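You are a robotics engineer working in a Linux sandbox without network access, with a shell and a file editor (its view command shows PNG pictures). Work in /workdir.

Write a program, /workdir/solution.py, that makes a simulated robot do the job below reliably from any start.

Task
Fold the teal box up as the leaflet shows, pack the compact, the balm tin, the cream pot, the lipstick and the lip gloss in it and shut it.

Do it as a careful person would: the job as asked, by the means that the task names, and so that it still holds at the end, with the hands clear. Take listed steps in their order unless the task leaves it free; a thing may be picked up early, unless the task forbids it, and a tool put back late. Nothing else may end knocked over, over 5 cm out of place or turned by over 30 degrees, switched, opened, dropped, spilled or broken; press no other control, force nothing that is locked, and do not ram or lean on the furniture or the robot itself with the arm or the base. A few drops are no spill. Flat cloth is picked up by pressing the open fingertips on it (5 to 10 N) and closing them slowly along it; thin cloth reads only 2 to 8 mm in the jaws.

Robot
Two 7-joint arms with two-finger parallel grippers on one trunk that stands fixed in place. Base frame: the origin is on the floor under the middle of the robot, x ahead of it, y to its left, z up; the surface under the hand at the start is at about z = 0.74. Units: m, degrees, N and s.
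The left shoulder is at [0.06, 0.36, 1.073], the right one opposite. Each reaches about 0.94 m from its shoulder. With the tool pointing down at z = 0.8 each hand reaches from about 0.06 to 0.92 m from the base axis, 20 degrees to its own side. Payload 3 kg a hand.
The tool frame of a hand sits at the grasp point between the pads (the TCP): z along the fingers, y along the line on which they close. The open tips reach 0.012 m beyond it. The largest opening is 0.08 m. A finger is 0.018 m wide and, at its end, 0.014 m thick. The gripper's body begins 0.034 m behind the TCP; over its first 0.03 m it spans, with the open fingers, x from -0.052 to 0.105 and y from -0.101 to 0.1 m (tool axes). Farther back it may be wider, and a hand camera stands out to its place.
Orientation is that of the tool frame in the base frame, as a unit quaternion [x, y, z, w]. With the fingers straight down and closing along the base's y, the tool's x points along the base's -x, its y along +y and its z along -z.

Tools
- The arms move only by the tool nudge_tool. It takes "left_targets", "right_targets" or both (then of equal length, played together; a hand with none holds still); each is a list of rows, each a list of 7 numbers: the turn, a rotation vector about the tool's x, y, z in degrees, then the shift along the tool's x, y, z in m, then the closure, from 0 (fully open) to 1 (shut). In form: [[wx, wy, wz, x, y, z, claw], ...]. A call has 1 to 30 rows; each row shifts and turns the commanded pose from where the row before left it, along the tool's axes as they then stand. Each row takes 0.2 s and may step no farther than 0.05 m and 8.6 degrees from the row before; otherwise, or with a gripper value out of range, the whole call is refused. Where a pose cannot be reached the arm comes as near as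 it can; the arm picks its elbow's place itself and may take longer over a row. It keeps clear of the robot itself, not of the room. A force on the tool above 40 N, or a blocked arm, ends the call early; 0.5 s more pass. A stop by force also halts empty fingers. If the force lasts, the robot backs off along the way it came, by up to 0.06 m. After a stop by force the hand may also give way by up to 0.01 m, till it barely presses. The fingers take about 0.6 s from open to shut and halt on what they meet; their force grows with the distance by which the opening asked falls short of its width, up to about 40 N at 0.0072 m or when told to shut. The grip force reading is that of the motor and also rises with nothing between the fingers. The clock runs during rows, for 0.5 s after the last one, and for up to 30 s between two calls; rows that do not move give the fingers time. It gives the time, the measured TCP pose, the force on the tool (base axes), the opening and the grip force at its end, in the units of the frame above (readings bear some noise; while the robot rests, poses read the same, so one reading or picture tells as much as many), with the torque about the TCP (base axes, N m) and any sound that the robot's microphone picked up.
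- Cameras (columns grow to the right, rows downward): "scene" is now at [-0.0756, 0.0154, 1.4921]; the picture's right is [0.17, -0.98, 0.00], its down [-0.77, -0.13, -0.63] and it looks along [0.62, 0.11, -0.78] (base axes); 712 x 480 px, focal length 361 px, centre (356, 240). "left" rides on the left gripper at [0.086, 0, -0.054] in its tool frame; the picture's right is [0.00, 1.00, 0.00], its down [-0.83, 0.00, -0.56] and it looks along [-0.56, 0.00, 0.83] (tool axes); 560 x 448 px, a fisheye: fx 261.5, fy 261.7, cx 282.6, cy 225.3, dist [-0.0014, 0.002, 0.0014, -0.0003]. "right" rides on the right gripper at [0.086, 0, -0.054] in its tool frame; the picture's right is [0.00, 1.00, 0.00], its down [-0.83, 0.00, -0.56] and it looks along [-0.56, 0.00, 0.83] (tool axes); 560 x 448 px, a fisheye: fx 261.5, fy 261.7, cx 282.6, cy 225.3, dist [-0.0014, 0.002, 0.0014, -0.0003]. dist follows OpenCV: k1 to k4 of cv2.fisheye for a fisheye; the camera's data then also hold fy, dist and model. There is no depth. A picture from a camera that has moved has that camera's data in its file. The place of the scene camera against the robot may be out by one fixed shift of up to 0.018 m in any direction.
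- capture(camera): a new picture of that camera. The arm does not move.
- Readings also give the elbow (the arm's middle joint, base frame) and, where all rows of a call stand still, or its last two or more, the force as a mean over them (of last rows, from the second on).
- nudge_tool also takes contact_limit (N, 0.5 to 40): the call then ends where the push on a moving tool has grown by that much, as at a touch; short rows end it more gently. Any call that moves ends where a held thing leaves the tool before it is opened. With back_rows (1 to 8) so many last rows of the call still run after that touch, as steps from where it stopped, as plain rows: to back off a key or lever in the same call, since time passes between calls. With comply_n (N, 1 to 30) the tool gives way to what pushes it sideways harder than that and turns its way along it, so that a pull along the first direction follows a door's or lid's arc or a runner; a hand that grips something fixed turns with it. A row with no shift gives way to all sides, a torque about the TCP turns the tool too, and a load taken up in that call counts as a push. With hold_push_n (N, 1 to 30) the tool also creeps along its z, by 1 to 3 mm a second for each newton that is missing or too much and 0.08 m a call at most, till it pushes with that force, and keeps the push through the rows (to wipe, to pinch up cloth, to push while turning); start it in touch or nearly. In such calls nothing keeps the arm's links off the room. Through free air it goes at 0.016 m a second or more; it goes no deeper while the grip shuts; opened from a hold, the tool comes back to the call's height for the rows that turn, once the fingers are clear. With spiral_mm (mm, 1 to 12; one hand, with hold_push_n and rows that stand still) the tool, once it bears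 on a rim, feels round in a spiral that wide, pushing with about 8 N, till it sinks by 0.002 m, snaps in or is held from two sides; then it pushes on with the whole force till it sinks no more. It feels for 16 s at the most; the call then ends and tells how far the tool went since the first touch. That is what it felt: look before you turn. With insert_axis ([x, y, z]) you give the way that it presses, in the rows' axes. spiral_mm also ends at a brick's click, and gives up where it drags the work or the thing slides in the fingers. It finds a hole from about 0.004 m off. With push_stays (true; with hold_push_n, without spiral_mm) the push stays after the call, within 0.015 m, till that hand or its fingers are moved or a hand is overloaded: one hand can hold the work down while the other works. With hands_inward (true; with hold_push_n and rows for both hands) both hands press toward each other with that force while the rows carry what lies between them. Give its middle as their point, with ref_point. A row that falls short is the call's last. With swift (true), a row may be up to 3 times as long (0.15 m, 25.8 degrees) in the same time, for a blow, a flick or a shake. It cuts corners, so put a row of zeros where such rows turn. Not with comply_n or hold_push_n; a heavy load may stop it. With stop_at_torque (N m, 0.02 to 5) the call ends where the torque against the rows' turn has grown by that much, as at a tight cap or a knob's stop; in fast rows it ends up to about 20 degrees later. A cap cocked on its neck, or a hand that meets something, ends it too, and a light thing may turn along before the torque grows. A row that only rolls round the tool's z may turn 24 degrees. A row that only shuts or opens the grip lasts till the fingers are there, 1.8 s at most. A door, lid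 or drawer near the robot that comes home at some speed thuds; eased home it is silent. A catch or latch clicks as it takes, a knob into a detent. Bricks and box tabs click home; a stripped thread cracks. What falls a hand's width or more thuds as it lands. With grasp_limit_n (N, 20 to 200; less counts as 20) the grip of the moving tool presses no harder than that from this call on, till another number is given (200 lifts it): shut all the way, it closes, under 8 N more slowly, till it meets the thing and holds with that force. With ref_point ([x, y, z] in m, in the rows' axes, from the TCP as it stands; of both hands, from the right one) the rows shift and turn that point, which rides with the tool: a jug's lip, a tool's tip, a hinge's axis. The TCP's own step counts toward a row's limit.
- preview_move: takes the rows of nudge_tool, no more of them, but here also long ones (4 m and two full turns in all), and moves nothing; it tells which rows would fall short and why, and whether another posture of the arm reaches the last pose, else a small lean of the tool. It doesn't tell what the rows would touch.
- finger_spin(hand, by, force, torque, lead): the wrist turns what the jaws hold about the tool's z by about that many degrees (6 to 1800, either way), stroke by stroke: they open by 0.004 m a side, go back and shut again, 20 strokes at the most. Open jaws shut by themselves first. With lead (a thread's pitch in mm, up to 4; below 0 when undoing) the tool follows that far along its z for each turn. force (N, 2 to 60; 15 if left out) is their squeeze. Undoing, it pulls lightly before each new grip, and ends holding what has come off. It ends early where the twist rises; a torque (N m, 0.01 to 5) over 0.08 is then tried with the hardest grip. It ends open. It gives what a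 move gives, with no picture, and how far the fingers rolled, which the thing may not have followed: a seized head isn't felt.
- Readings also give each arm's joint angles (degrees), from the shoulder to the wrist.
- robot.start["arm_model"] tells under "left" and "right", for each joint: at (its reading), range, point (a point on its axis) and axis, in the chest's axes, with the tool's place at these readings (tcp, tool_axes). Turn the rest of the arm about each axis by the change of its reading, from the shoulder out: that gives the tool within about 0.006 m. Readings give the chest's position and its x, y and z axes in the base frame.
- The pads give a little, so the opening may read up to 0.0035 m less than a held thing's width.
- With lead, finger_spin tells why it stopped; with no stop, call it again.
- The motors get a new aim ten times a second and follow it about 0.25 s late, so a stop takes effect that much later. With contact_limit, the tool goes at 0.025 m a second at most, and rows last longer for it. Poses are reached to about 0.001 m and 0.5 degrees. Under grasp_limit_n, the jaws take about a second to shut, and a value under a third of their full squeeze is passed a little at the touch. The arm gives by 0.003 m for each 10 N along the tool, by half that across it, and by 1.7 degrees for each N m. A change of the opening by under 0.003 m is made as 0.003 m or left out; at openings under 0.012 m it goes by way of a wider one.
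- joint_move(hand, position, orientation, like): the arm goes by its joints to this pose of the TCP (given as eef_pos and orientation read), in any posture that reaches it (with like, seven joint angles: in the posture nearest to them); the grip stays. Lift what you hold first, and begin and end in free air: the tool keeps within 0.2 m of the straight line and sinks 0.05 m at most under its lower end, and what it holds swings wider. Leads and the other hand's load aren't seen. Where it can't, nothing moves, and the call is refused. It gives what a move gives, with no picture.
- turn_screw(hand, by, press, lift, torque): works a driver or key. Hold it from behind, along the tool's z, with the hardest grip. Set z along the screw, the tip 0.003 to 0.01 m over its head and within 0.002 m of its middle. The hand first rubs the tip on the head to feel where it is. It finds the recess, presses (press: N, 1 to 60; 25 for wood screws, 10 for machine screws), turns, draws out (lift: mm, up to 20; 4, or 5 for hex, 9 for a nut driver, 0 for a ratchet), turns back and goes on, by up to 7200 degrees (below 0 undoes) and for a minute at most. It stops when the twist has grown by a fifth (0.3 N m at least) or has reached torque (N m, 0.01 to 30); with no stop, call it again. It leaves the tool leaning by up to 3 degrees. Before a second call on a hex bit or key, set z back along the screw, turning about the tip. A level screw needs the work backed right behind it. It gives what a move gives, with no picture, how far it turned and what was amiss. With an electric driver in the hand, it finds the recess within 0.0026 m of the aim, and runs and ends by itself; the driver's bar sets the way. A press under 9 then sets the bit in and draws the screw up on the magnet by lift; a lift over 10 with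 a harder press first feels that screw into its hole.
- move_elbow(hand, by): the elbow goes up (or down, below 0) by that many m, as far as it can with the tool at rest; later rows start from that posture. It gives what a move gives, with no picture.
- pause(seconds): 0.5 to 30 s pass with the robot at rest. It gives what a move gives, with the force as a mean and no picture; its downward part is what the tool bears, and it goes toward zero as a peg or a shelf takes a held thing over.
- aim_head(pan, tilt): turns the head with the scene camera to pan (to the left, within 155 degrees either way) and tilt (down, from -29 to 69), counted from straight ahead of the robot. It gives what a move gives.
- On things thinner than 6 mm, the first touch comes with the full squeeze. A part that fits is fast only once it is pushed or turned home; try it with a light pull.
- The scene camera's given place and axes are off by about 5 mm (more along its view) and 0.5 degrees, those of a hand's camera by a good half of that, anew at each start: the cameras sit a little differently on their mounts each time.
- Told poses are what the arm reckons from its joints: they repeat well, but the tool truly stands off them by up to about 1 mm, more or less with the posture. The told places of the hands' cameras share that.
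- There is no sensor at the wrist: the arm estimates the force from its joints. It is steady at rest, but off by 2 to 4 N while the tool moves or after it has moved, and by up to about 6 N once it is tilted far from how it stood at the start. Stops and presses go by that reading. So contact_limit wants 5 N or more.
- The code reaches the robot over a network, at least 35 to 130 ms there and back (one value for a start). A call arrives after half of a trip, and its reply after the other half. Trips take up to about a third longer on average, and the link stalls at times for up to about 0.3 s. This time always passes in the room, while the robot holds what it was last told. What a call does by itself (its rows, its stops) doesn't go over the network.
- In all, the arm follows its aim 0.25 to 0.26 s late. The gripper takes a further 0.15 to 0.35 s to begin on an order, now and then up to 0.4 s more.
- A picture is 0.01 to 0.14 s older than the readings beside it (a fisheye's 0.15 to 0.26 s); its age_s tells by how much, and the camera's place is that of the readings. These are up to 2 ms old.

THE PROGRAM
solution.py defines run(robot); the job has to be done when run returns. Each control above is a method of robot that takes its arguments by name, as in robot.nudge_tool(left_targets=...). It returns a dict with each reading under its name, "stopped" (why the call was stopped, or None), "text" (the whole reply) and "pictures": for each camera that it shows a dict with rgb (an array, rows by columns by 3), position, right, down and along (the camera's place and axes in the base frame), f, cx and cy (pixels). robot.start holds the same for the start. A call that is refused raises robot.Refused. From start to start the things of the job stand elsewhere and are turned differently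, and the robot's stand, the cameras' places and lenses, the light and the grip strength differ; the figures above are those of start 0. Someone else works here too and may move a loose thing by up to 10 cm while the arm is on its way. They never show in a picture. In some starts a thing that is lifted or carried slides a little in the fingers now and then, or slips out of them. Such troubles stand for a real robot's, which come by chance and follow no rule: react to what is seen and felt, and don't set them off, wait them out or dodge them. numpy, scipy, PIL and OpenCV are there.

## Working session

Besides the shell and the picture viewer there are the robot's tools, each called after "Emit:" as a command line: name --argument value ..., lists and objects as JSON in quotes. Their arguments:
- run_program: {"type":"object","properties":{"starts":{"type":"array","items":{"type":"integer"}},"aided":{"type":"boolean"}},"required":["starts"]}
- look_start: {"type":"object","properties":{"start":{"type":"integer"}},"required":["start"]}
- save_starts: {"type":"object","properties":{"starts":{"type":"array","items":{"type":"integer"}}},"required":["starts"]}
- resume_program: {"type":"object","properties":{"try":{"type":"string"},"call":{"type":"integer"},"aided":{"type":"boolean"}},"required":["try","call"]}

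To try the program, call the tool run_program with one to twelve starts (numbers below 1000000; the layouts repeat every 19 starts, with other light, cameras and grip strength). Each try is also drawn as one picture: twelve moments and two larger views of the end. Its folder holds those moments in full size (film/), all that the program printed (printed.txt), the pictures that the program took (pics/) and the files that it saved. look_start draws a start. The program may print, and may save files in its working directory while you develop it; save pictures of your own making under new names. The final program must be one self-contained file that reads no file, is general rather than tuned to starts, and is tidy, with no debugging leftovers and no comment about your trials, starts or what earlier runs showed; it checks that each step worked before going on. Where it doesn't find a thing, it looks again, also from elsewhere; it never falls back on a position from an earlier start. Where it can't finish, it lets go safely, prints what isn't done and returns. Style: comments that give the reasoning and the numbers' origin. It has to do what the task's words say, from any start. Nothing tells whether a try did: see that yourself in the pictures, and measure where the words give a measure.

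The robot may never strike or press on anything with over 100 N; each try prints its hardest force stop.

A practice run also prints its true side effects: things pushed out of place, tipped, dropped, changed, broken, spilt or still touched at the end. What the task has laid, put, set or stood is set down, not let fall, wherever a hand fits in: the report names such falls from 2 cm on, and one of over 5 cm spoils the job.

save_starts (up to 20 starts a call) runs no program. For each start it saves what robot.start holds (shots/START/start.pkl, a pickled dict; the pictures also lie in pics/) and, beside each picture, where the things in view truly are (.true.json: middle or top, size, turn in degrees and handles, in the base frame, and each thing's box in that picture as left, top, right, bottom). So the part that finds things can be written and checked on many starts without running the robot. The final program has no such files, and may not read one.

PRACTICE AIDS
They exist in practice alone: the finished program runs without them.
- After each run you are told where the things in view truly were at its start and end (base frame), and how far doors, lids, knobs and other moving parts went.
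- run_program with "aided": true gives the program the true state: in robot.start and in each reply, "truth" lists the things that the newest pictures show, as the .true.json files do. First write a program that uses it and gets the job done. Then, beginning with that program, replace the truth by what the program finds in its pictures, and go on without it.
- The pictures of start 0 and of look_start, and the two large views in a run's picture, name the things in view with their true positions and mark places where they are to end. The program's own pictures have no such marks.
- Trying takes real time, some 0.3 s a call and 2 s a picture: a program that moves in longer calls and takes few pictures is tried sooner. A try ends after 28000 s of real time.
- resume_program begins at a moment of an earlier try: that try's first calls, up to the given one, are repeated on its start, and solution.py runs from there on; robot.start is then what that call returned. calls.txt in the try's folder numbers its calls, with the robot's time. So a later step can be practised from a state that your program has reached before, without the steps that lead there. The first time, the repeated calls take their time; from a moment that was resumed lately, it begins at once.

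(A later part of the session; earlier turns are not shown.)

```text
start 139: the program ran to its end; ended at 1004 s after 506 calls; force stops 0; side effects: none; picture: runs/065_start139/film.png
truly, at the start (base frame, m): teal box middle [0.638, -0.144, 0.749], turned -180.0 degrees; compact middle [0.734, 0.107, 0.757], turned -66.0 degrees; teal box inside top [0.638, -0.145, 0.75], turned -180.0 degrees; balm tin middle [0.85, 0.175, 0.749], turned -155.0 degrees; cream pot middle [0.644, 0.188, 0.76], turned -36.0 degrees; lipstick middle [0.771, 0.266, 0.758], turned 73.0 degrees; lip gloss middle [0.509, 0.221, 0.757], turned 168.0 degrees; teal box back wall middle [0.638, -0.244, 0.749], turned to -0.0 degrees (shut 90.0, open 0.0); kit board middle [0.63, -0.155, 0.744], turned -90.0 degrees; teal box lid middle [0.638, -0.341, 0.749], turned to 0.0 degrees (shut 90.0, open 0.0); teal box left back ear middle [0.765, -0.243, 0.749], turned to 0.0 degrees (shut 90.0, open 0.0); teal box left side middle [0.765, -0.144, 0.749], turned to 0.0 degrees (shut 90.0, open 0.0); teal box right back ear middle [0.511, -0.244, 0.749], turned to 0.0 degrees (shut 90.0, open 0.0); teal box left lid wing middle [0.756, -0.345, 0.749], turned to 0.0 degrees (shut 90.0, open 0.0); teal box right side middle [0.511, -0.144, 0.749], turned to 0.0 degrees (shut 90.0, open 0.0); teal box right lid wing middle [0.52, -0.345, 0.749], turned to 0.0 degrees (shut 90.0, open 0.0)
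truly, at the end (base frame, m): teal box middle [0.609, -0.104, 0.749], turned -179.0 degrees; compact middle [0.645, -0.073, 0.759], turned -175.0 degrees; teal box inside top [0.609, -0.105, 0.75], turned -179.0 degrees; balm tin middle [0.663, -0.133, 0.759], turned 169.0 degrees; cream pot middle [0.566, -0.068, 0.762], turned -114.0 degrees; lipstick middle [0.558, -0.132, 0.76], turned 81.0 degrees; lip gloss middle [0.606, -0.12, 0.759], turned 93.0 degrees; teal box wall top middle [0.608, -0.032, 0.801], turned to 88.4 degrees (shut 90.0, open 0.0); teal box front wall middle [0.608, -0.029, 0.775], turned to 89.5 degrees (shut 90.0, open 0.0); teal box lid flap middle [0.608, -0.038, 0.78], turned to 88.0 degrees (shut 90.0, open 0.0); teal box lid middle [0.609, -0.11, 0.802], turned to 91.7 degrees (shut 90.0, open 0.0); teal box left back ear middle [0.684, -0.175, 0.775], turned to 89.5 degrees (shut 90.0, open 0.0); teal box back wall middle [0.61, -0.18, 0.775], turned to 87.7 degrees (shut 90.0, open 0.0); teal box right lid wing middle [0.515, -0.108, 0.782], turned to 101.2 degrees (shut 90.0, open 0.0); teal box right side middle [0.508, -0.106, 0.775], turned to 89.2 degrees (shut 90.0, open 0.0); teal box right back ear middle [0.537, -0.178, 0.775], turned to 89.5 degrees (shut 90.0, open 0.0)
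truly, parts that move: teal box back wall turns from 90 (shut) to 0 (open) degrees: -0 at the start, -0.6 to 90.5 on the way, 87.7 at the end; teal box lid turns from 90 (shut) to 0 (open) degrees: 0 at the start, -10.9 to 91.7 on the way, 91.7 at the end; teal box left back ear turns from 90 (shut) to 0 (open) degrees: 0 at the start, -23 to 141.9 on the way, 89.5 at the end; teal box left side turns from 90 (shut) to 0 (open) degrees: 0 at the start, 0 to 147.3 on the way, 89.2 at the end; teal box right back ear turns from 90 (shut) to 0 (open) degrees: 0 at the start, -10.3 to 142.2 on the way, 89.5 at the end; teal box left lid wing turns from 90 (shut) to 0 (open) degrees: 0 at the start, 0 to 170.3 on the way, 100.8 at the end; teal box right side turns from 90 (shut) to 0 (open) degrees: 0 at the start, 0 to 147.6 on the way, 89.2 at the end; teal box right lid wing turns from 90 (shut) to 0 (open) degrees: 0 at the start, 0 to 169.6 on the way, 101.2 at the end
The box is folded, packed and shut.

start 140: the program ran to its end; ended at 990 s after 528 calls; force stops 0; side effects: none; picture: runs/065_start140/film.png
truly, at the start (base frame, m): teal box middle [0.438, -0.144, 0.749], turned 180.0 degrees; compact middle [0.555, 0.26, 0.757], turned 81.0 degrees; teal box inside top [0.438, -0.145, 0.75], turned 180.0 degrees; balm tin middle [0.426, 0.213, 0.757], turned 107.0 degrees; cream pot middle [0.592, 0.106, 0.76], turned -16.0 degrees; lipstick middle [0.411, 0.092, 0.758], turned 139.0 degrees; lip gloss middle [0.31, 0.171, 0.757], turned 138.0 degrees; flat box leaflet middle [0.749, -0.144, 0.873], turned -87.0 degrees; teal box left side middle [0.565, -0.144, 0.749], turned to 0.0 degrees (shut 90.0, open 0.0); teal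 box left back ear middle [0.565, -0.244, 0.749], turned to 0.0 degrees (shut 90.0, open 0.0); teal t-shirt middle [0.747, 0.368, 0.784], its own corners (two of the hem, then the upper outer ends) [[0.653, 0.359, 0.744], [0.757, 0.387, 0.742], [0.666, 0.239, 0.752], [0.678, 0.427, 0.741]], the middle of its top edge [0.857, 0.335, 0.744], 12% lying open; teal box left front ear middle [0.565, -0.042, 0.749], turned to -0.0 degrees (shut 90.0, open 0.0); teal box left lid wing middle [0.556, -0.345, 0.749], turned to 0.0 degrees (shut 90.0, open 0.0); teal box back wall middle [0.438, -0.245, 0.749], turned to -0.0 degrees (shut 90.0, open 0.0); kit board middle [0.43, -0.155, 0.744], turned -90.0 degrees; teal box front wall middle [0.438, -0.043, 0.749], turned to -0.0 degrees (shut 90.0, open 0.0)
truly, at the end (base frame, m): teal box middle [0.435, -0.143, 0.749], turned -180.0 degrees; compact middle [0.471, -0.115, 0.759], turned 4.0 degrees; teal box inside top [0.435, -0.144, 0.75], turned -180.0 degrees; balm tin middle [0.493, -0.176, 0.759], turned 76.0 degrees; cream pot middle [0.392, -0.108, 0.762], turned -92.0 degrees; lipstick middle [0.375, -0.17, 0.76], turned 71.0 degrees; lip gloss middle [0.43, -0.158, 0.759], turned 92.0 degrees; teal box wall top middle [0.435, -0.07, 0.801], turned to 90.0 degrees (shut 90.0, open 0.0); teal box front wall middle [0.435, -0.068, 0.775], turned to 89.5 degrees (shut 90.0, open 0.0); teal box inner wall middle [0.435, -0.073, 0.775], turned to 89.2 degrees (shut 90.0, open 0.0); teal box lid flap middle [0.435, -0.076, 0.778], turned to 87.1 degrees (shut 90.0, open 0.0); teal box lid middle [0.435, -0.148, 0.8], turned to 92.8 degrees (shut 90.0, open 0.0); teal box left back ear middle [0.509, -0.215, 0.775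], turned to 89.5 degrees (shut 90.0, open 0.0); teal box back wall middle [0.435, -0.218, 0.775], turned to 87.8 degrees (shut 90.0, open 0.0); teal box right lid wing middle [0.342, -0.145, 0.781], turned to 101.8 degrees (shut 90.0, open 0.0); teal box right side middle [0.334, -0.143, 0.775], turned to 89.3 degrees (shut 90.0, open 0.0)
truly, parts that move: teal box left side turns from 90 (shut) to 0 (open) degrees: 0 at the start, 0 to 148.1 on the way, 89.2 at the end; teal box left back ear turns from 90 (shut) to 0 (open) degrees: 0 at the start, -25.5 to 142.1 on the way, 89.5 at the end; teal box left front ear turns from 90 (shut) to 0 (open) degrees: -0 at the start, -25.6 to 142.6 on the way, 89.6 at the end; teal box left lid wing turns from 90 (shut) to 0 (open) degrees: 0 at the start, 0 to 171.8 on the way, 101 at the end; teal box back wall turns from 90 (shut) to 0 (open) degrees: -0 at the start, -0.8 to 90.5 on the way, 87.8 at the end; teal box front wall turns from 90 (shut) to 0 (open) degrees: -0 at the start, -0.6 to 90.5 on the way, 89.5 at the end; teal box lid flap turns from 90 (shut) to 0 (open) degrees: 0 at the start, 0 to 102 on the way, 87.1 at the end; teal box lid turns from 90 (shut) to 0 (open) degrees: 0 at the start, -7 to 92.8 on the way, 92.8 at the end
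The box is folded, packed and shut.

start 141: the program ran to its end; ended at 992 s after 514 calls; force stops 1, the hardest at 40 N; side effects: none; picture: runs/065_start141/film.png
truly, at the start (base frame, m): teal box middle [0.488, -0.094, 0.749], turned 180.0 degrees; compact middle [0.451, 0.294, 0.757], turned -150.0 degrees; teal box inside top [0.488, -0.095, 0.75], turned 180.0 degrees; balm tin middle [0.592, 0.193, 0.757], turned 131.0 degrees; cream pot middle [0.704, 0.191, 0.752], turned -139.0 degrees; lipstick middle [0.478, 0.139, 0.758], turned 148.0 degrees; lip gloss middle [0.34, 0.106, 0.757], turned -112.0 degrees; teal box right side middle [0.361, -0.094, 0.749], turned to 0.0 degrees (shut 90.0, open 0.0); teal box right front ear middle [0.361, 0.008, 0.749], turned to -0.0 degrees (shut 90.0, open 0.0); teal box front wall middle [0.488, 0.007, 0.749], turned to -0.0 degrees (shut 90.0, open 0.0); kit board middle [0.48, -0.105, 0.744], turned -90.0 degrees; teal box wall top middle [0.488, 0.035, 0.749], turned to -0.0 degrees (shut 90.0, open 0.0); teal box inner wall middle [0.488, 0.063, 0.749], turned to -0.0 degrees (shut 90.0, open 0.0); teal box right back ear middle [0.361, -0.194, 0.749], turned to 0.0 degrees (shut 90.0, open 0.0); teal box back wall middle [0.488, -0.195, 0.749], turned to -0.0 degrees (shut 90.0, open 0.0); teal box left side middle [0.615, -0.094, 0.749], turned to 0.0 degrees (shut 90.0, open 0.0)
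truly, at the end (base frame, m): teal box middle [0.492, -0.094, 0.749], turned 180.0 degrees; compact middle [0.528, -0.064, 0.759], turned -176.0 degrees; teal box inside top [0.492, -0.095, 0.75], turned 180.0 degrees; balm tin middle [0.546, -0.125, 0.759], turned 98.0 degrees; cream pot middle [0.451, -0.056, 0.762], turned 146.0 degrees; lipstick middle [0.441, -0.119, 0.76], turned 80.0 degrees; lip gloss middle [0.489, -0.109, 0.759], turned -89.0 degrees; teal box wall top middle [0.493, -0.021, 0.801], turned to 89.5 degrees (shut 90.0, open 0.0); teal box front wall middle [0.493, -0.019, 0.775], turned to 89.5 degrees (shut 90.0, open 0.0); teal box lid flap middle [0.493, -0.028, 0.779], turned to 87.6 degrees (shut 90.0, open 0.0); teal box lid middle [0.492, -0.1, 0.801], turned to 92.2 degrees (shut 90.0, open 0.0); teal box left back ear middle [0.566, -0.167, 0.775], turned to 89.5 degrees (shut 90.0, open 0.0); teal box back wall middle [0.492, -0.17, 0.775], turned to 87.7 degrees (shut 90.0, open 0.0); teal box right lid wing middle [0.399, -0.096, 0.781], turned to 102.1 degrees (shut 90.0, open 0.0); teal box right side middle [0.391, -0.094, 0.775], turned to 89.2 degrees (shut 90.0, open 0.0); teal box right back ear middle [0.419, -0.166, 0.775], turned to 89.5 degrees (shut 90.0, open 0.0)
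truly, parts that move: teal box right side turns from 90 (shut) to 0 (open) degrees: 0 at the start, 0 to 148.6 on the way, 89.2 at the end; teal box right front ear turns from 90 (shut) to 0 (open) degrees: -0 at the start, -26.8 to 141.8 on the way, 89.6 at the end; teal box front wall turns from 90 (shut) to 0 (open) degrees: -0 at the start, -1.4 to 90.5 on the way, 89.5 at the end; teal box wall top turns from 90 (shut) to 0 (open) degrees: -0 at the start, -0.1 to 102.3 on the way, 89.5 at the end; teal box inner wall turns from 90 (shut) to 0 (open) degrees: -0 at the start, -0 to 105 on the way, 89.7 at the end; teal box right back ear turns from 90 (shut) to 0 (open) degrees: 0 at the start, -12.2 to 142.2 on the way, 89.5 at the end; teal box back wall turns from 90 (shut) to 0 (open) degrees: -0 at the start, -1.4 to 90.5 on the way, 87.7 at the end; teal box left side turns from 90 (shut) to 0 (open) degrees: 0 at the start, 0 to 148.8 on the way, 89.2 at the end
Mishap: stopped in row 6 (right hand): the force on the tool passed its limit at 40 N (the readings are from after the stop); the commanded pose is now the measured one.
The box is folded, packed and shut.

start 145: the program ran to its end; ended at 941 s after 486 calls; force stops 0; side effects: none; picture: runs/065_start145/film.png
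truly, at the start (base frame, m): teal box middle [0.538, -0.244, 0.749], turned -180.0 degrees; compact middle [0.623, 0.133, 0.757], turned 87.0 degrees; teal box inside top [0.538, -0.245, 0.75], turned -180.0 degrees; balm tin middle [0.55, 0.166, 0.757], turned 77.0 degrees; cream pot middle [0.524, -0.017, 0.76], turned 100.0 degrees; lipstick middle [0.51, 0.073, 0.758], turned 180.0 degrees; lip gloss middle [0.371, 0.067, 0.757], turned 104.0 degrees; teal box front wall middle [0.538, -0.143, 0.749], turned to -0.0 degrees (shut 90.0, open 0.0); teal box wall top middle [0.538, -0.114, 0.749], turned to -0.0 degrees (shut 90.0, open 0.0); kit board middle [0.53, -0.255, 0.744], turned -90.0 degrees; teal box inner wall middle [0.538, -0.087, 0.749], turned to -0.0 degrees (shut 90.0, open 0.0); teal box left side middle [0.665, -0.244, 0.749], turned to 0.0 degrees (shut 90.0, open 0.0); teal box left front ear middle [0.665, -0.142, 0.749], turned to -0.0 degrees (shut 90.0, open 0.0); teal box right side middle [0.411, -0.244, 0.749], turned to 0.0 degrees (shut 90.0, open 0.0); teal box back wall middle [0.538, -0.344, 0.749], turned to -0.0 degrees (shut 90.0, open 0.0); teal box right front ear middle [0.411, -0.142, 0.749], turned to -0.0 degrees (shut 90.0, open 0.0)
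truly, at the end (base frame, m): teal box middle [0.53, -0.184, 0.749], turned -179.0 degrees; compact middle [0.565, -0.154, 0.759], turned 5.0 degrees; teal box inside top [0.53, -0.185, 0.75], turned -179.0 degrees; balm tin middle [0.584, -0.214, 0.759], turned 42.0 degrees; cream pot middle [0.486, -0.148, 0.762], turned 25.0 degrees; lipstick middle [0.478, -0.21, 0.76], turned 82.0 degrees; lip gloss middle [0.526, -0.199, 0.759], turned 94.0 degrees; teal box wall top middle [0.528, -0.111, 0.801], turned to 88.5 degrees (shut 90.0, open 0.0); teal box front wall middle [0.528, -0.109, 0.775], turned to 89.5 degrees (shut 90.0, open 0.0); teal box lid flap middle [0.528, -0.117, 0.78], turned to 87.9 degrees (shut 90.0, open 0.0); teal box lid middle [0.53, -0.189, 0.801], turned to 91.9 degrees (shut 90.0, open 0.0); teal box right lid wing middle [0.436, -0.188, 0.782], turned to 101.1 degrees (shut 90.0, open 0.0); teal box left back ear middle [0.605, -0.254, 0.775], turned to 89.5 degrees (shut 90.0, open 0.0); teal box back wall middle [0.532, -0.259, 0.775], turned to 87.7 degrees (shut 90.0, open 0.0); teal box right side middle [0.429, -0.186, 0.775], turned to 89.2 degrees (shut 90.0, open 0.0); kit board middle [0.531, -0.256, 0.744], turned -90.0 degrees
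truly, parts that move: teal box front wall turns from 90 (shut) to 0 (open) degrees: -0 at the start, -0.7 to 90.5 on the way, 89.5 at the end; teal box wall top turns from 90 (shut) to 0 (open) degrees: -0 at the start, -0.1 to 102.3 on the way, 88.5 at the end; teal box inner wall turns from 90 (shut) to 0 (open) degrees: -0 at the start, -0 to 105.3 on the way, 90.8 at the end; teal box left side turns from 90 (shut) to 0 (open) degrees: 0 at the start, 0 to 148 on the way, 89.2 at the end; teal box left front ear turns from 90 (shut) to 0 (open) degrees: -0 at the start, -25.2 to 142.4 on the way, 89.6 at the end; teal box right side turns from 90 (shut) to 0 (open) degrees: 0 at the start, 0 to 148 on the way, 89.2 at the end; teal box back wall turns from 90 (shut) to 0 (open) degrees: -0 at the start, -0.8 to 90.5 on the way, 87.7 at the end; teal box right front ear turns from 90 (shut) to 0 (open) degrees: -0 at the start, -25.2 to 142.5 on the way, 89.6 at the end
The box is folded, packed and shut.

start 146: the program ran to its end; ended at 957 s after 494 calls; force stops 0; side effects: none; picture: runs/065_start146/film.png
truly, at the start (base frame, m): teal box middle [0.507, -0.12, 0.749], turned -169.0 degrees; compact middle [0.537, 0.218, 0.757], turned 107.0 degrees; teal box inside top [0.507, -0.121, 0.75], turned -169.0 degrees; balm tin middle [0.69, 0.311, 0.757], turned 51.0 degrees; cream pot middle [0.598, 0.32, 0.76], turned 176.0 degrees; lipstick middle [0.676, 0.2, 0.758], turned -90.0 degrees; lip gloss middle [0.395, 0.245, 0.757], turned -3.0 degrees; teal box front wall middle [0.487, -0.021, 0.749], turned to -0.0 degrees (shut 90.0, open 0.0); kit board middle [0.53, -0.105, 0.744], turned -90.0 degrees; teal box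 wall top middle [0.482, 0.007, 0.749], turned to -0.0 degrees (shut 90.0, open 0.0); teal box inner wall middle [0.476, 0.034, 0.749], turned to 0.0 degrees (shut 90.0, open 0.0); teal box right side middle [0.382, -0.144, 0.749], turned to 0.0 degrees (shut 90.0, open 0.0); teal box right front ear middle [0.363, -0.045, 0.749], turned to -0.0 degrees (shut 90.0, open 0.0); teal box back wall middle [0.526, -0.218, 0.749], turned to -0.0 degrees (shut 90.0, open 0.0); teal box left side middle [0.631, -0.095, 0.749], turned to 0.0 degrees (shut 90.0, open 0.0); teal box left front ear middle [0.611, 0.005, 0.749], turned to -0.0 degrees (shut 90.0, open 0.0)
truly, at the end (base frame, m): teal box middle [0.538, -0.126, 0.749], turned -178.0 degrees; compact middle [0.572, -0.094, 0.759], turned 6.0 degrees; teal box inside top [0.538, -0.127, 0.75], turned -178.0 degrees; balm tin middle [0.591, -0.155, 0.759], turned 15.0 degrees; cream pot middle [0.494, -0.09, 0.762], turned 101.0 degrees; lipstick middle [0.487, -0.153, 0.76], turned -98.0 degrees; lip gloss middle [0.533, -0.139, 0.759], turned -87.0 degrees; teal box wall top middle [0.536, -0.053, 0.801], turned to 88.1 degrees (shut 90.0, open 0.0); teal box front wall middle [0.536, -0.051, 0.775], turned to 89.5 degrees (shut 90.0, open 0.0); teal box lid flap middle [0.536, -0.059, 0.782], turned to 88.7 degrees (shut 90.0, open 0.0); teal box lid middle [0.538, -0.131, 0.803], turned to 91.0 degrees (shut 90.0, open 0.0); teal box left back ear middle [0.613, -0.196, 0.775], turned to 89.5 degrees (shut 90.0, open 0.0); teal box back wall middle [0.54, -0.201, 0.775], turned to 87.7 degrees (shut 90.0, open 0.0); teal box right lid wing middle [0.444, -0.13, 0.783], turned to 100.5 degrees (shut 90.0,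 open 0.0); teal box right side middle [0.436, -0.128, 0.775], turned to 89.2 degrees (shut 90.0, open 0.0); kit board middle [0.531, -0.105, 0.744], turned -90.0 degrees
truly, parts that move: teal box front wall turns from 90 (shut) to 0 (open) degrees: -0 at the start, -0.5 to 90.5 on the way, 89.5 at the end; teal box wall top turns from 90 (shut) to 0 (open) degrees: -0 at the start, -0.1 to 102.4 on the way, 88.1 at the end; teal box inner wall turns from 90 (shut) to 0 (open) degrees: 0 at the start, 0 to 104.6 on the way, 91.1 at the end; teal box right side turns from 90 (shut) to 0 (open) degrees: 0 at the start, 0 to 148.2 on the way, 89.2 at the end; teal box right front ear turns from 90 (shut) to 0 (open) degrees: -0 at the start, -25.7 to 142.5 on the way, 89.6 at the end; teal box back wall turns from 90 (shut) to 0 (open) degrees: -0 at the start, -1.3 to 90.5 on the way, 87.7 at the end; teal box left side turns from 90 (shut) to 0 (open) degrees: 0 at the start, 0 to 147 on the way, 89.1 at the end; teal box left front ear turns from 90 (shut) to 0 (open) degrees: -0 at the start, -22.2 to 141.9 on the way, 89.6 at the end
The box is folded, packed and shut.

start 148: the program ran to its end; ended at 998 s after 499 calls; force stops 0; side effects: none; picture: runs/065_start148/film.png
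truly, at the start (base frame, m): teal box middle [0.634, -0.166, 0.749], turned 168.0 degrees; compact middle [0.654, 0.293, 0.757], turned 121.0 degrees; teal box inside top [0.634, -0.167, 0.75], turned 168.0 degrees; balm tin middle [0.624, 0.075, 0.757], turned 10.0 degrees; cream pot middle [0.734, 0.193, 0.76], turned -22.0 degrees; lipstick middle [0.853, 0.169, 0.75], turned -36.0 degrees; lip gloss middle [0.498, 0.061, 0.757], turned 52.0 degrees; teal box back wall middle [0.613, -0.264, 0.749], turned to -0.0 degrees (shut 90.0, open 0.0); teal box right back ear middle [0.489, -0.237, 0.749], turned to 0.0 degrees (shut 90.0, open 0.0); teal box lid middle [0.593, -0.359, 0.749], turned to 0.0 degrees (shut 90.0, open 0.0); teal box right side middle [0.51, -0.139, 0.749], turned to 0.0 degrees (shut 90.0, open 0.0); teal box right lid wing middle [0.477, -0.338, 0.749], turned to 0.0 degrees (shut 90.0, open 0.0); teal box left back ear middle [0.737, -0.29, 0.749], turned to 0.0 degrees (shut 90.0, open 0.0); kit board middle [0.63, -0.105, 0.744], turned -90.0 degrees; teal box left side middle [0.759, -0.192, 0.749], turned to 0.0 degrees (shut 90.0, open 0.0); teal box left lid wing middle [0.707, -0.387, 0.749], turned to 0.0 degrees (shut 90.0, open 0.0)
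truly, at the end (base frame, m): teal box middle [0.586, -0.135, 0.749], turned -180.0 degrees; compact middle [0.621, -0.105, 0.759], turned 94.0 degrees; teal box inside top [0.586, -0.136, 0.75], turned -180.0 degrees; balm tin middle [0.64, -0.165, 0.759], turned -23.0 degrees; cream pot middle [0.542, -0.098, 0.762], turned -97.0 degrees; lipstick middle [0.535, -0.162, 0.76], turned -99.0 degrees; lip gloss middle [0.581, -0.148, 0.759], turned -88.0 degrees; teal box wall top middle [0.586, -0.062, 0.801], turned to 89.4 degrees (shut 90.0, open 0.0); teal box front wall middle [0.586, -0.06, 0.775], turned to 89.5 degrees (shut 90.0, open 0.0); teal box lid flap middle [0.586, -0.068, 0.78], turned to 87.8 degrees (shut 90.0, open 0.0); teal box lid middle [0.586, -0.14, 0.801], turned to 92.0 degrees (shut 90.0, open 0.0); teal box left back ear middle [0.66, -0.207, 0.775], turned to 89.5 degrees (shut 90.0, open 0.0); teal box back wall middle [0.587, -0.21, 0.775], turned to 87.7 degrees (shut 90.0, open 0.0); teal box right lid wing middle [0.492, -0.137, 0.781], turned to 100.2 degrees (shut 90.0, open 0.0); teal box right side middle [0.485, -0.136, 0.775], turned to 89.3 degrees (shut 90.0, open 0.0); kit board middle [0.631, -0.105, 0.744], turned -90.0 degrees
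truly, parts that move: teal box back wall turns from 90 (shut) to 0 (open) degrees: -0 at the start, -1.1 to 90.5 on the way, 87.7 at the end; teal box right back ear turns from 90 (shut) to 0 (open) degrees: 0 at the start, -10 to 142.7 on the way, 89.5 at the end; teal box lid turns from 90 (shut) to 0 (open) degrees: 0 at the start, -12.7 to 92 on the way, 92 at the end; teal box right side turns from 90 (shut) to 0 (open) degrees: 0 at the start, 0 to 147.4 on the way, 89.3 at the end; teal box right lid wing turns from 90 (shut) to 0 (open) degrees: 0 at the start, 0 to 168.7 on the way, 100.2 at the end; teal box left back ear turns from 90 (shut) to 0 (open) degrees: 0 at the start, -23.5 to 142.1 on the way, 89.5 at the end; teal box left side turns from 90 (shut) to 0 (open) degrees: 0 at the start, 0 to 147.4 on the way, 89.2 at the end; teal box left lid wing turns from 90 (shut) to 0 (open) degrees: 0 at the start, 0 to 169.8 on the way, 101 at the end
The box is folded, packed and shut.

start 149: the program ran to its end; ended at 972 s after 500 calls; force stops 0; side effects: none; picture: runs/065_start149/film.png
truly, at the start (base frame, m): teal box middle [0.636, -0.137, 0.749], turned -180.0 degrees; compact middle [0.66, 0.176, 0.757], turned 30.0 degrees; teal box inside top [0.636, -0.138, 0.75], turned -180.0 degrees; balm tin middle [0.773, 0.268, 0.757], turned -145.0 degrees; cream pot middle [0.808, 0.131, 0.757], turned -174.0 degrees; lipstick middle [0.543, 0.144, 0.758], turned 78.0 degrees; lip gloss middle [0.508, 0.24, 0.757], turned 123.0 degrees; teal box right side middle [0.508, -0.138, 0.749], turned to 0.0 degrees (shut 90.0, open 0.0); kit board middle [0.628, -0.148, 0.744], turned -90.0 degrees; teal box right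 back ear middle [0.509, -0.238, 0.749], turned to 0.0 degrees (shut 90.0, open 0.0); teal box back wall middle [0.636, -0.238, 0.749], turned to -0.0 degrees (shut 90.0, open 0.0); teal box right front ear middle [0.508, -0.036, 0.749], turned to -0.0 degrees (shut 90.0, open 0.0); teal box front wall middle [0.635, -0.036, 0.749], turned to -0.0 degrees (shut 90.0, open 0.0); teal box wall top middle [0.635, -0.008, 0.749], turned to 0.0 degrees (shut 90.0, open 0.0); teal box right lid wing middle [0.519, -0.339, 0.749], turned to 0.0 degrees (shut 90.0, open 0.0); teal box lid middle [0.637, -0.335, 0.749], turned to 0.0 degrees (shut 90.0, open 0.0)
truly, at the end (base frame, m): teal box middle [0.606, -0.11, 0.749], turned -179.0 degrees; compact middle [0.642, -0.08, 0.759], turned -85.0 degrees; teal box inside top [0.606, -0.111, 0.75], turned -179.0 degrees; balm tin middle [0.662, -0.139, 0.759], turned 180.0 degrees; cream pot middle [0.562, -0.073, 0.762], turned 111.0 degrees; lipstick middle [0.554, -0.138, 0.76], turned 81.0 degrees; lip gloss middle [0.601, -0.127, 0.759], turned 93.0 degrees; teal box wall top middle [0.605, -0.037, 0.801], turned to 88.4 degrees (shut 90.0, open 0.0); teal box front wall middle [0.605, -0.035, 0.775], turned to 89.5 degrees (shut 90.0, open 0.0); teal box lid flap middle [0.605, -0.043, 0.782], turned to 88.6 degrees (shut 90.0, open 0.0); teal box lid middle [0.606, -0.115, 0.803], turned to 91.0 degrees (shut 90.0, open 0.0); teal box left back ear middle [0.681, -0.181, 0.775], turned to 89.5 degrees (shut 90.0, open 0.0); teal box right lid wing middle [0.512, -0.113, 0.783], turned to 100.2 degrees (shut 90.0, open 0.0); teal box back wall middle [0.608, -0.185, 0.775], turned to 87.7 degrees (shut 90.0, open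 0.0); teal box right side middle [0.505, -0.112, 0.775], turned to 89.2 degrees (shut 90.0, open 0.0); teal box right back ear middle [0.534, -0.184, 0.775], turned to 89.5 degrees (shut 90.0, open 0.0)
truly, parts that move: teal box right side turns from 90 (shut) to 0 (open) degrees: 0 at the start, 0 to 147.3 on the way, 89.2 at the end; teal box right back ear turns from 90 (shut) to 0 (open) degrees: 0 at the start, -9.7 to 142.2 on the way, 89.5 at the end; teal box back wall turns from 90 (shut) to 0 (open) degrees: -0 at the start, -0.8 to 90.5 on the way, 87.7 at the end; teal box right front ear turns from 90 (shut) to 0 (open) degrees: -0 at the start, -23.2 to 142.4 on the way, 89.6 at the end; teal box front wall turns from 90 (shut) to 0 (open) degrees: -0 at the start, -1.4 to 90.5 on the way, 89.5 at the end; teal box wall top turns from 90 (shut) to 0 (open) degrees: 0 at the start, -0.1 to 102.1 on the way, 88.4 at the end; teal box right lid wing turns from 90 (shut) to 0 (open) degrees: 0 at the start, 0 to 168.1 on the way, 100.2 at the end; teal box lid turns from 90 (shut) to 0 (open) degrees: 0 at the start, -11.2 to 91 on the way, 91 at the end
The box is folded, packed and shut.

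start 150: the program ran to its end; ended at 1006 s after 523 calls; force stops 0; side effects: none; picture: runs/065_start150/film.png
truly, at the start (base frame, m): teal box middle [0.638, -0.144, 0.749], turned -180.0 degrees; compact middle [0.609, 0.248, 0.757], turned 124.0 degrees; teal box inside top [0.638, -0.145, 0.75], turned -180.0 degrees; balm tin middle [0.822, 0.147, 0.754], turned 25.0 degrees; cream pot middle [0.686, 0.227, 0.76], turned -99.0 degrees; lipstick middle [0.664, 0.12, 0.758], turned 134.0 degrees; lip gloss middle [0.461, 0.124, 0.757], turned -76.0 degrees; teal box right side middle [0.511, -0.144, 0.749], turned to 0.0 degrees (shut 90.0, open 0.0); teal box right front ear middle [0.511, -0.042, 0.749], turned to -0.0 degrees (shut 90.0, open 0.0); teal box front wall middle [0.638, -0.043, 0.749], turned to -0.0 degrees (shut 90.0, open 0.0); kit board middle [0.63, -0.155, 0.744], turned -90.0 degrees; teal box wall top middle [0.638, -0.015, 0.749], turned to 0.0 degrees (shut 90.0, open 0.0); teal box right back ear middle [0.511, -0.244, 0.749], turned to 0.0 degrees (shut 90.0, open 0.0); teal box inner wall middle [0.638, 0.013, 0.749], turned to 0.0 degrees (shut 90.0, open 0.0); teal box back wall middle [0.638, -0.245, 0.749], turned to -0.0 degrees (shut 90.0, open 0.0); teal box left side middle [0.765, -0.144, 0.749], turned to 0.0 degrees (shut 90.0, open 0.0)
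truly, at the end (base frame, m): teal box middle [0.604, -0.117, 0.749], turned -180.0 degrees; compact middle [0.641, -0.087, 0.759], turned 94.0 degrees; teal box inside top [0.604, -0.118, 0.75], turned -180.0 degrees; balm tin middle [0.664, -0.146, 0.759], turned -5.0 degrees; cream pot middle [0.561, -0.08, 0.762], turned -174.0 degrees; lipstick middle [0.552, -0.143, 0.76], turned 81.0 degrees; lip gloss middle [0.6, -0.131, 0.759], turned -88.0 degrees; teal box wall top middle [0.603, -0.044, 0.801], turned to 88.3 degrees (shut 90.0, open 0.0); teal box front wall middle [0.603, -0.042, 0.775], turned to 89.5 degrees (shut 90.0, open 0.0); teal box lid flap middle [0.603, -0.051, 0.779], turned to 87.8 degrees (shut 90.0, open 0.0); teal box lid middle [0.604, -0.122, 0.801], turned to 92.0 degrees (shut 90.0, open 0.0); teal box left back ear middle [0.678, -0.189, 0.775], turned to 89.5 degrees (shut 90.0, open 0.0); teal box back wall middle [0.605, -0.192, 0.775], turned to 87.8 degrees (shut 90.0, open 0.0); teal box right lid wing middle [0.51, -0.12, 0.781], turned to 100.7 degrees (shut 90.0, open 0.0); teal box right side middle [0.503, -0.118, 0.775], turned to 89.4 degrees (shut 90.0, open 0.0); teal box right back ear middle [0.531, -0.19, 0.775], turned to 89.5 degrees (shut 90.0, open 0.0)
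truly, parts that move: teal box right side turns from 90 (shut) to 0 (open) degrees: 0 at the start, 0 to 146.9 on the way, 89.4 at the end; teal box right front ear turns from 90 (shut) to 0 (open) degrees: -0 at the start, -22.1 to 142.5 on the way, 89.6 at the end; teal box front wall turns from 90 (shut) to 0 (open) degrees: -0 at the start, -0 to 90.5 on the way, 89.5 at the end; teal box wall top turns from 90 (shut) to 0 (open) degrees: 0 at the start, -0.1 to 102.1 on the way, 88.3 at the end; teal box right back ear turns from 90 (shut) to 0 (open) degrees: 0 at the start, -9.2 to 142.8 on the way, 89.5 at the end; teal box inner wall turns from 90 (shut) to 0 (open) degrees: 0 at the start, 0 to 105 on the way, 90.9 at the end; teal box back wall turns from 90 (shut) to 0 (open) degrees: -0 at the start, -1 to 90.5 on the way, 87.8 at the end; teal box left side turns from 90 (shut) to 0 (open) degrees: 0 at the start, 0 to 147.5 on the way, 89.1 at the end
The box is folded, packed and shut.

start 152: the program ran to its end; ended at 958 s after 478 calls; force stops 0; side effects: none; picture: runs/065_start152/film.png
truly, at the start (base frame, m): teal box middle [0.538, -0.044, 0.749], turned -180.0 degrees; compact middle [0.502, 0.321, 0.757], turned 148.0 degrees; teal box inside top [0.538, -0.045, 0.75], turned -180.0 degrees; balm tin middle [0.596, 0.274, 0.757], turned -25.0 degrees; cream pot middle [0.598, 0.359, 0.76], turned 39.0 degrees; lipstick middle [0.53, 0.184, 0.758], turned -98.0 degrees; lip gloss middle [0.391, 0.169, 0.757], turned 118.0 degrees; kit board middle [0.53, -0.055, 0.744], turned -90.0 degrees; teal box right side middle [0.411, -0.044, 0.749], turned to 0.0 degrees (shut 90.0, open 0.0); teal box front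 wall middle [0.538, 0.057, 0.749], turned to -0.0 degrees (shut 90.0, open 0.0); teal box right front ear middle [0.411, 0.058, 0.749], turned to -0.0 degrees (shut 90.0, open 0.0); teal box back wall middle [0.538, -0.144, 0.749], turned to -0.0 degrees (shut 90.0, open 0.0); teal box right back ear middle [0.411, -0.144, 0.749], turned to 0.0 degrees (shut 90.0, open 0.0); teal box wall top middle [0.538, 0.086, 0.749], turned to -0.0 degrees (shut 90.0, open 0.0); teal box inner wall middle [0.538, 0.113, 0.749], turned to -0.0 degrees (shut 90.0, open 0.0); teal box left side middle [0.665, -0.044, 0.749], turned to 0.0 degrees (shut 90.0, open 0.0)
truly, at the end (base frame, m): teal box middle [0.544, -0.047, 0.749], turned -179.0 degrees; compact middle [0.579, -0.018, 0.759], turned 95.0 degrees; teal box inside top [0.544, -0.048, 0.75], turned -179.0 degrees; balm tin middle [0.597, -0.077, 0.759], turned -61.0 degrees; cream pot middle [0.499, -0.012, 0.762], turned -36.0 degrees; lipstick middle [0.492, -0.074, 0.76], turned -99.0 degrees; lip gloss middle [0.54, -0.062, 0.759], turned 93.0 degrees; teal box wall top middle [0.542, 0.026, 0.801], turned to 87.9 degrees (shut 90.0, open 0.0); teal box front wall middle [0.542, 0.028, 0.775], turned to 89.5 degrees (shut 90.0, open 0.0); teal box lid flap middle [0.542, 0.019, 0.781], turned to 88.3 degrees (shut 90.0, open 0.0); teal box lid middle [0.544, -0.052, 0.802], turned to 91.5 degrees (shut 90.0, open 0.0); teal box left back ear middle [0.619, -0.117, 0.775], turned to 89.5 degrees (shut 90.0, open 0.0); teal box back wall middle [0.546, -0.122, 0.775], turned to 87.7 degrees (shut 90.0, open 0.0); teal box right lid wing middle [0.45, -0.051, 0.782], turned to 101.0 degrees (shut 90.0, open 0.0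); teal box right side middle [0.442, -0.049, 0.775], turned to 89.2 degrees (shut 90.0, open 0.0); teal box right back ear middle [0.472, -0.121, 0.775], turned to 89.5 degrees (shut 90.0, open 0.0)
truly, parts that move: teal box right side turns from 90 (shut) to 0 (open) degrees: 0 at the start, 0 to 147.4 on the way, 89.2 at the end; teal box front wall turns from 90 (shut) to 0 (open) degrees: -0 at the start, -0.3 to 90.5 on the way, 89.5 at the end; teal box right front ear turns from 90 (shut) to 0 (open) degrees: -0 at the start, -23.6 to 142.4 on the way, 89.6 at the end; teal box back wall turns from 90 (shut) to 0 (open) degrees: -0 at the start, -1.2 to 90.5 on the way, 87.7 at the end; teal box right back ear turns from 90 (shut) to 0 (open) degrees: 0 at the start, -10.1 to 142.3 on the way, 89.5 at the end; teal box wall top turns from 90 (shut) to 0 (open) degrees: -0 at the start, -0.1 to 102.1 on the way, 87.9 at the end; teal box inner wall turns from 90 (shut) to 0 (open) degrees: -0 at the start, -0 to 102.5 on the way, 91.3 at the end; teal box left side turns from 90 (shut) to 0 (open) degrees: 0 at the start, 0 to 147.7 on the way, 89.1 at the end
The box is folded, packed and shut.
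```

```bash
cd /workdir && cmp solution.py dev/final_v3.py && echo same && python3 -m py_compile solution.py && wc -l solution.py && ls -d runs/065* && ls runs/065_start135* | head -20 && grep -n -i -E "open\(|imwrite|pickle|truth|debug" solution.py | head
```

```text
same
1529 solution.py
runs/065_start134
runs/065_start135
runs/065_start138
runs/065_start139
runs/065_start140
runs/065_start141
runs/065_start145
runs/065_start146
runs/065_start148
runs/065_start149
runs/065_start150
runs/065_start152
calls.txt
film
film.png
pics
printed.txt
solution.py
```

```bash
cd /workdir && for d in runs/065_start135* runs/065_start141*; do echo "== $d"; cat $d/printed.txt | head -40; grep -n -i -E "stop" $d/calls.txt | head; done
```

```text
== runs/065_start135
Mishap: stopped in row 6 (right hand): the force on the tool passed its limit at 40 N (the readings are from after the stop); the commanded pose is now the measured one.
The box is folded, packed and shut.
== runs/065_start141
Mishap: stopped in row 6 (right hand): the force on the tool passed its limit at 40 N (the readings are from after the stop); the commanded pose is now the measured one.
The box is folded, packed and shut.
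```

View /workdir/runs/065_start135/film.png

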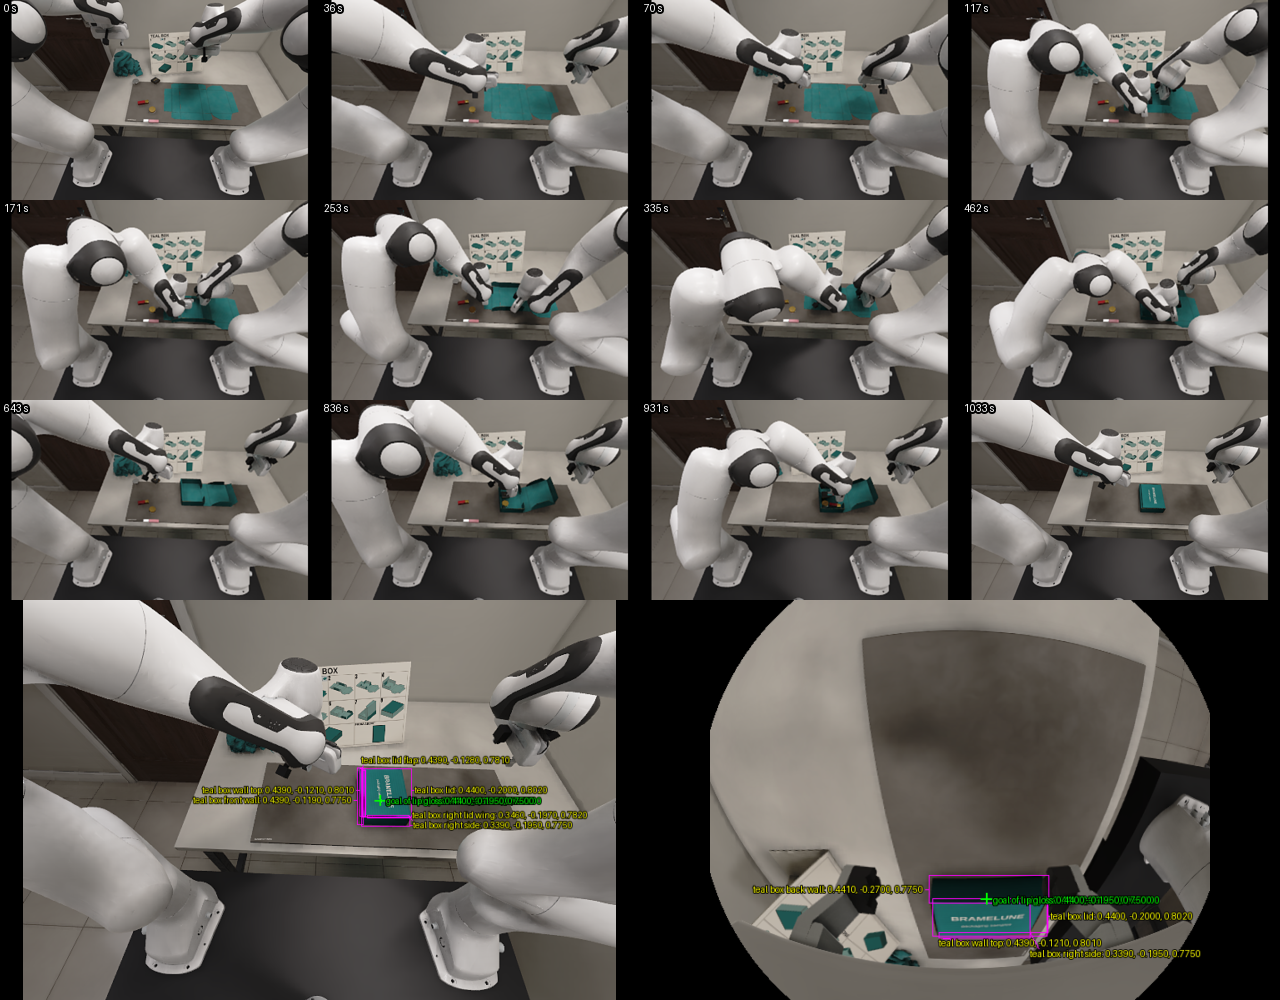

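```bash
cd /workdir && cmp solution.py runs/065_start135/solution.py && echo "same as tried"; for d in runs/065_start*; do echo "$d: $(tail -1 $d/printed.txt)"; done
```

```text
same as tried
runs/065_start134: The box is folded, packed and shut.
runs/065_start135: The box is folded, packed and shut.
runs/065_start138: The box is folded, packed and shut.
runs/065_start139: The box is folded, packed and shut.
runs/065_start140: The box is folded, packed and shut.
runs/065_start141: The box is folded, packed and shut.
runs/065_start145: The box is folded, packed and shut.
runs/065_start146: The box is folded, packed and shut.
runs/065_start148: The box is folded, packed and shut.
runs/065_start149: The box is folded, packed and shut.
runs/065_start150: The box is folded, packed and shut.
runs/065_start152: The box is folded, packed and shut.
```

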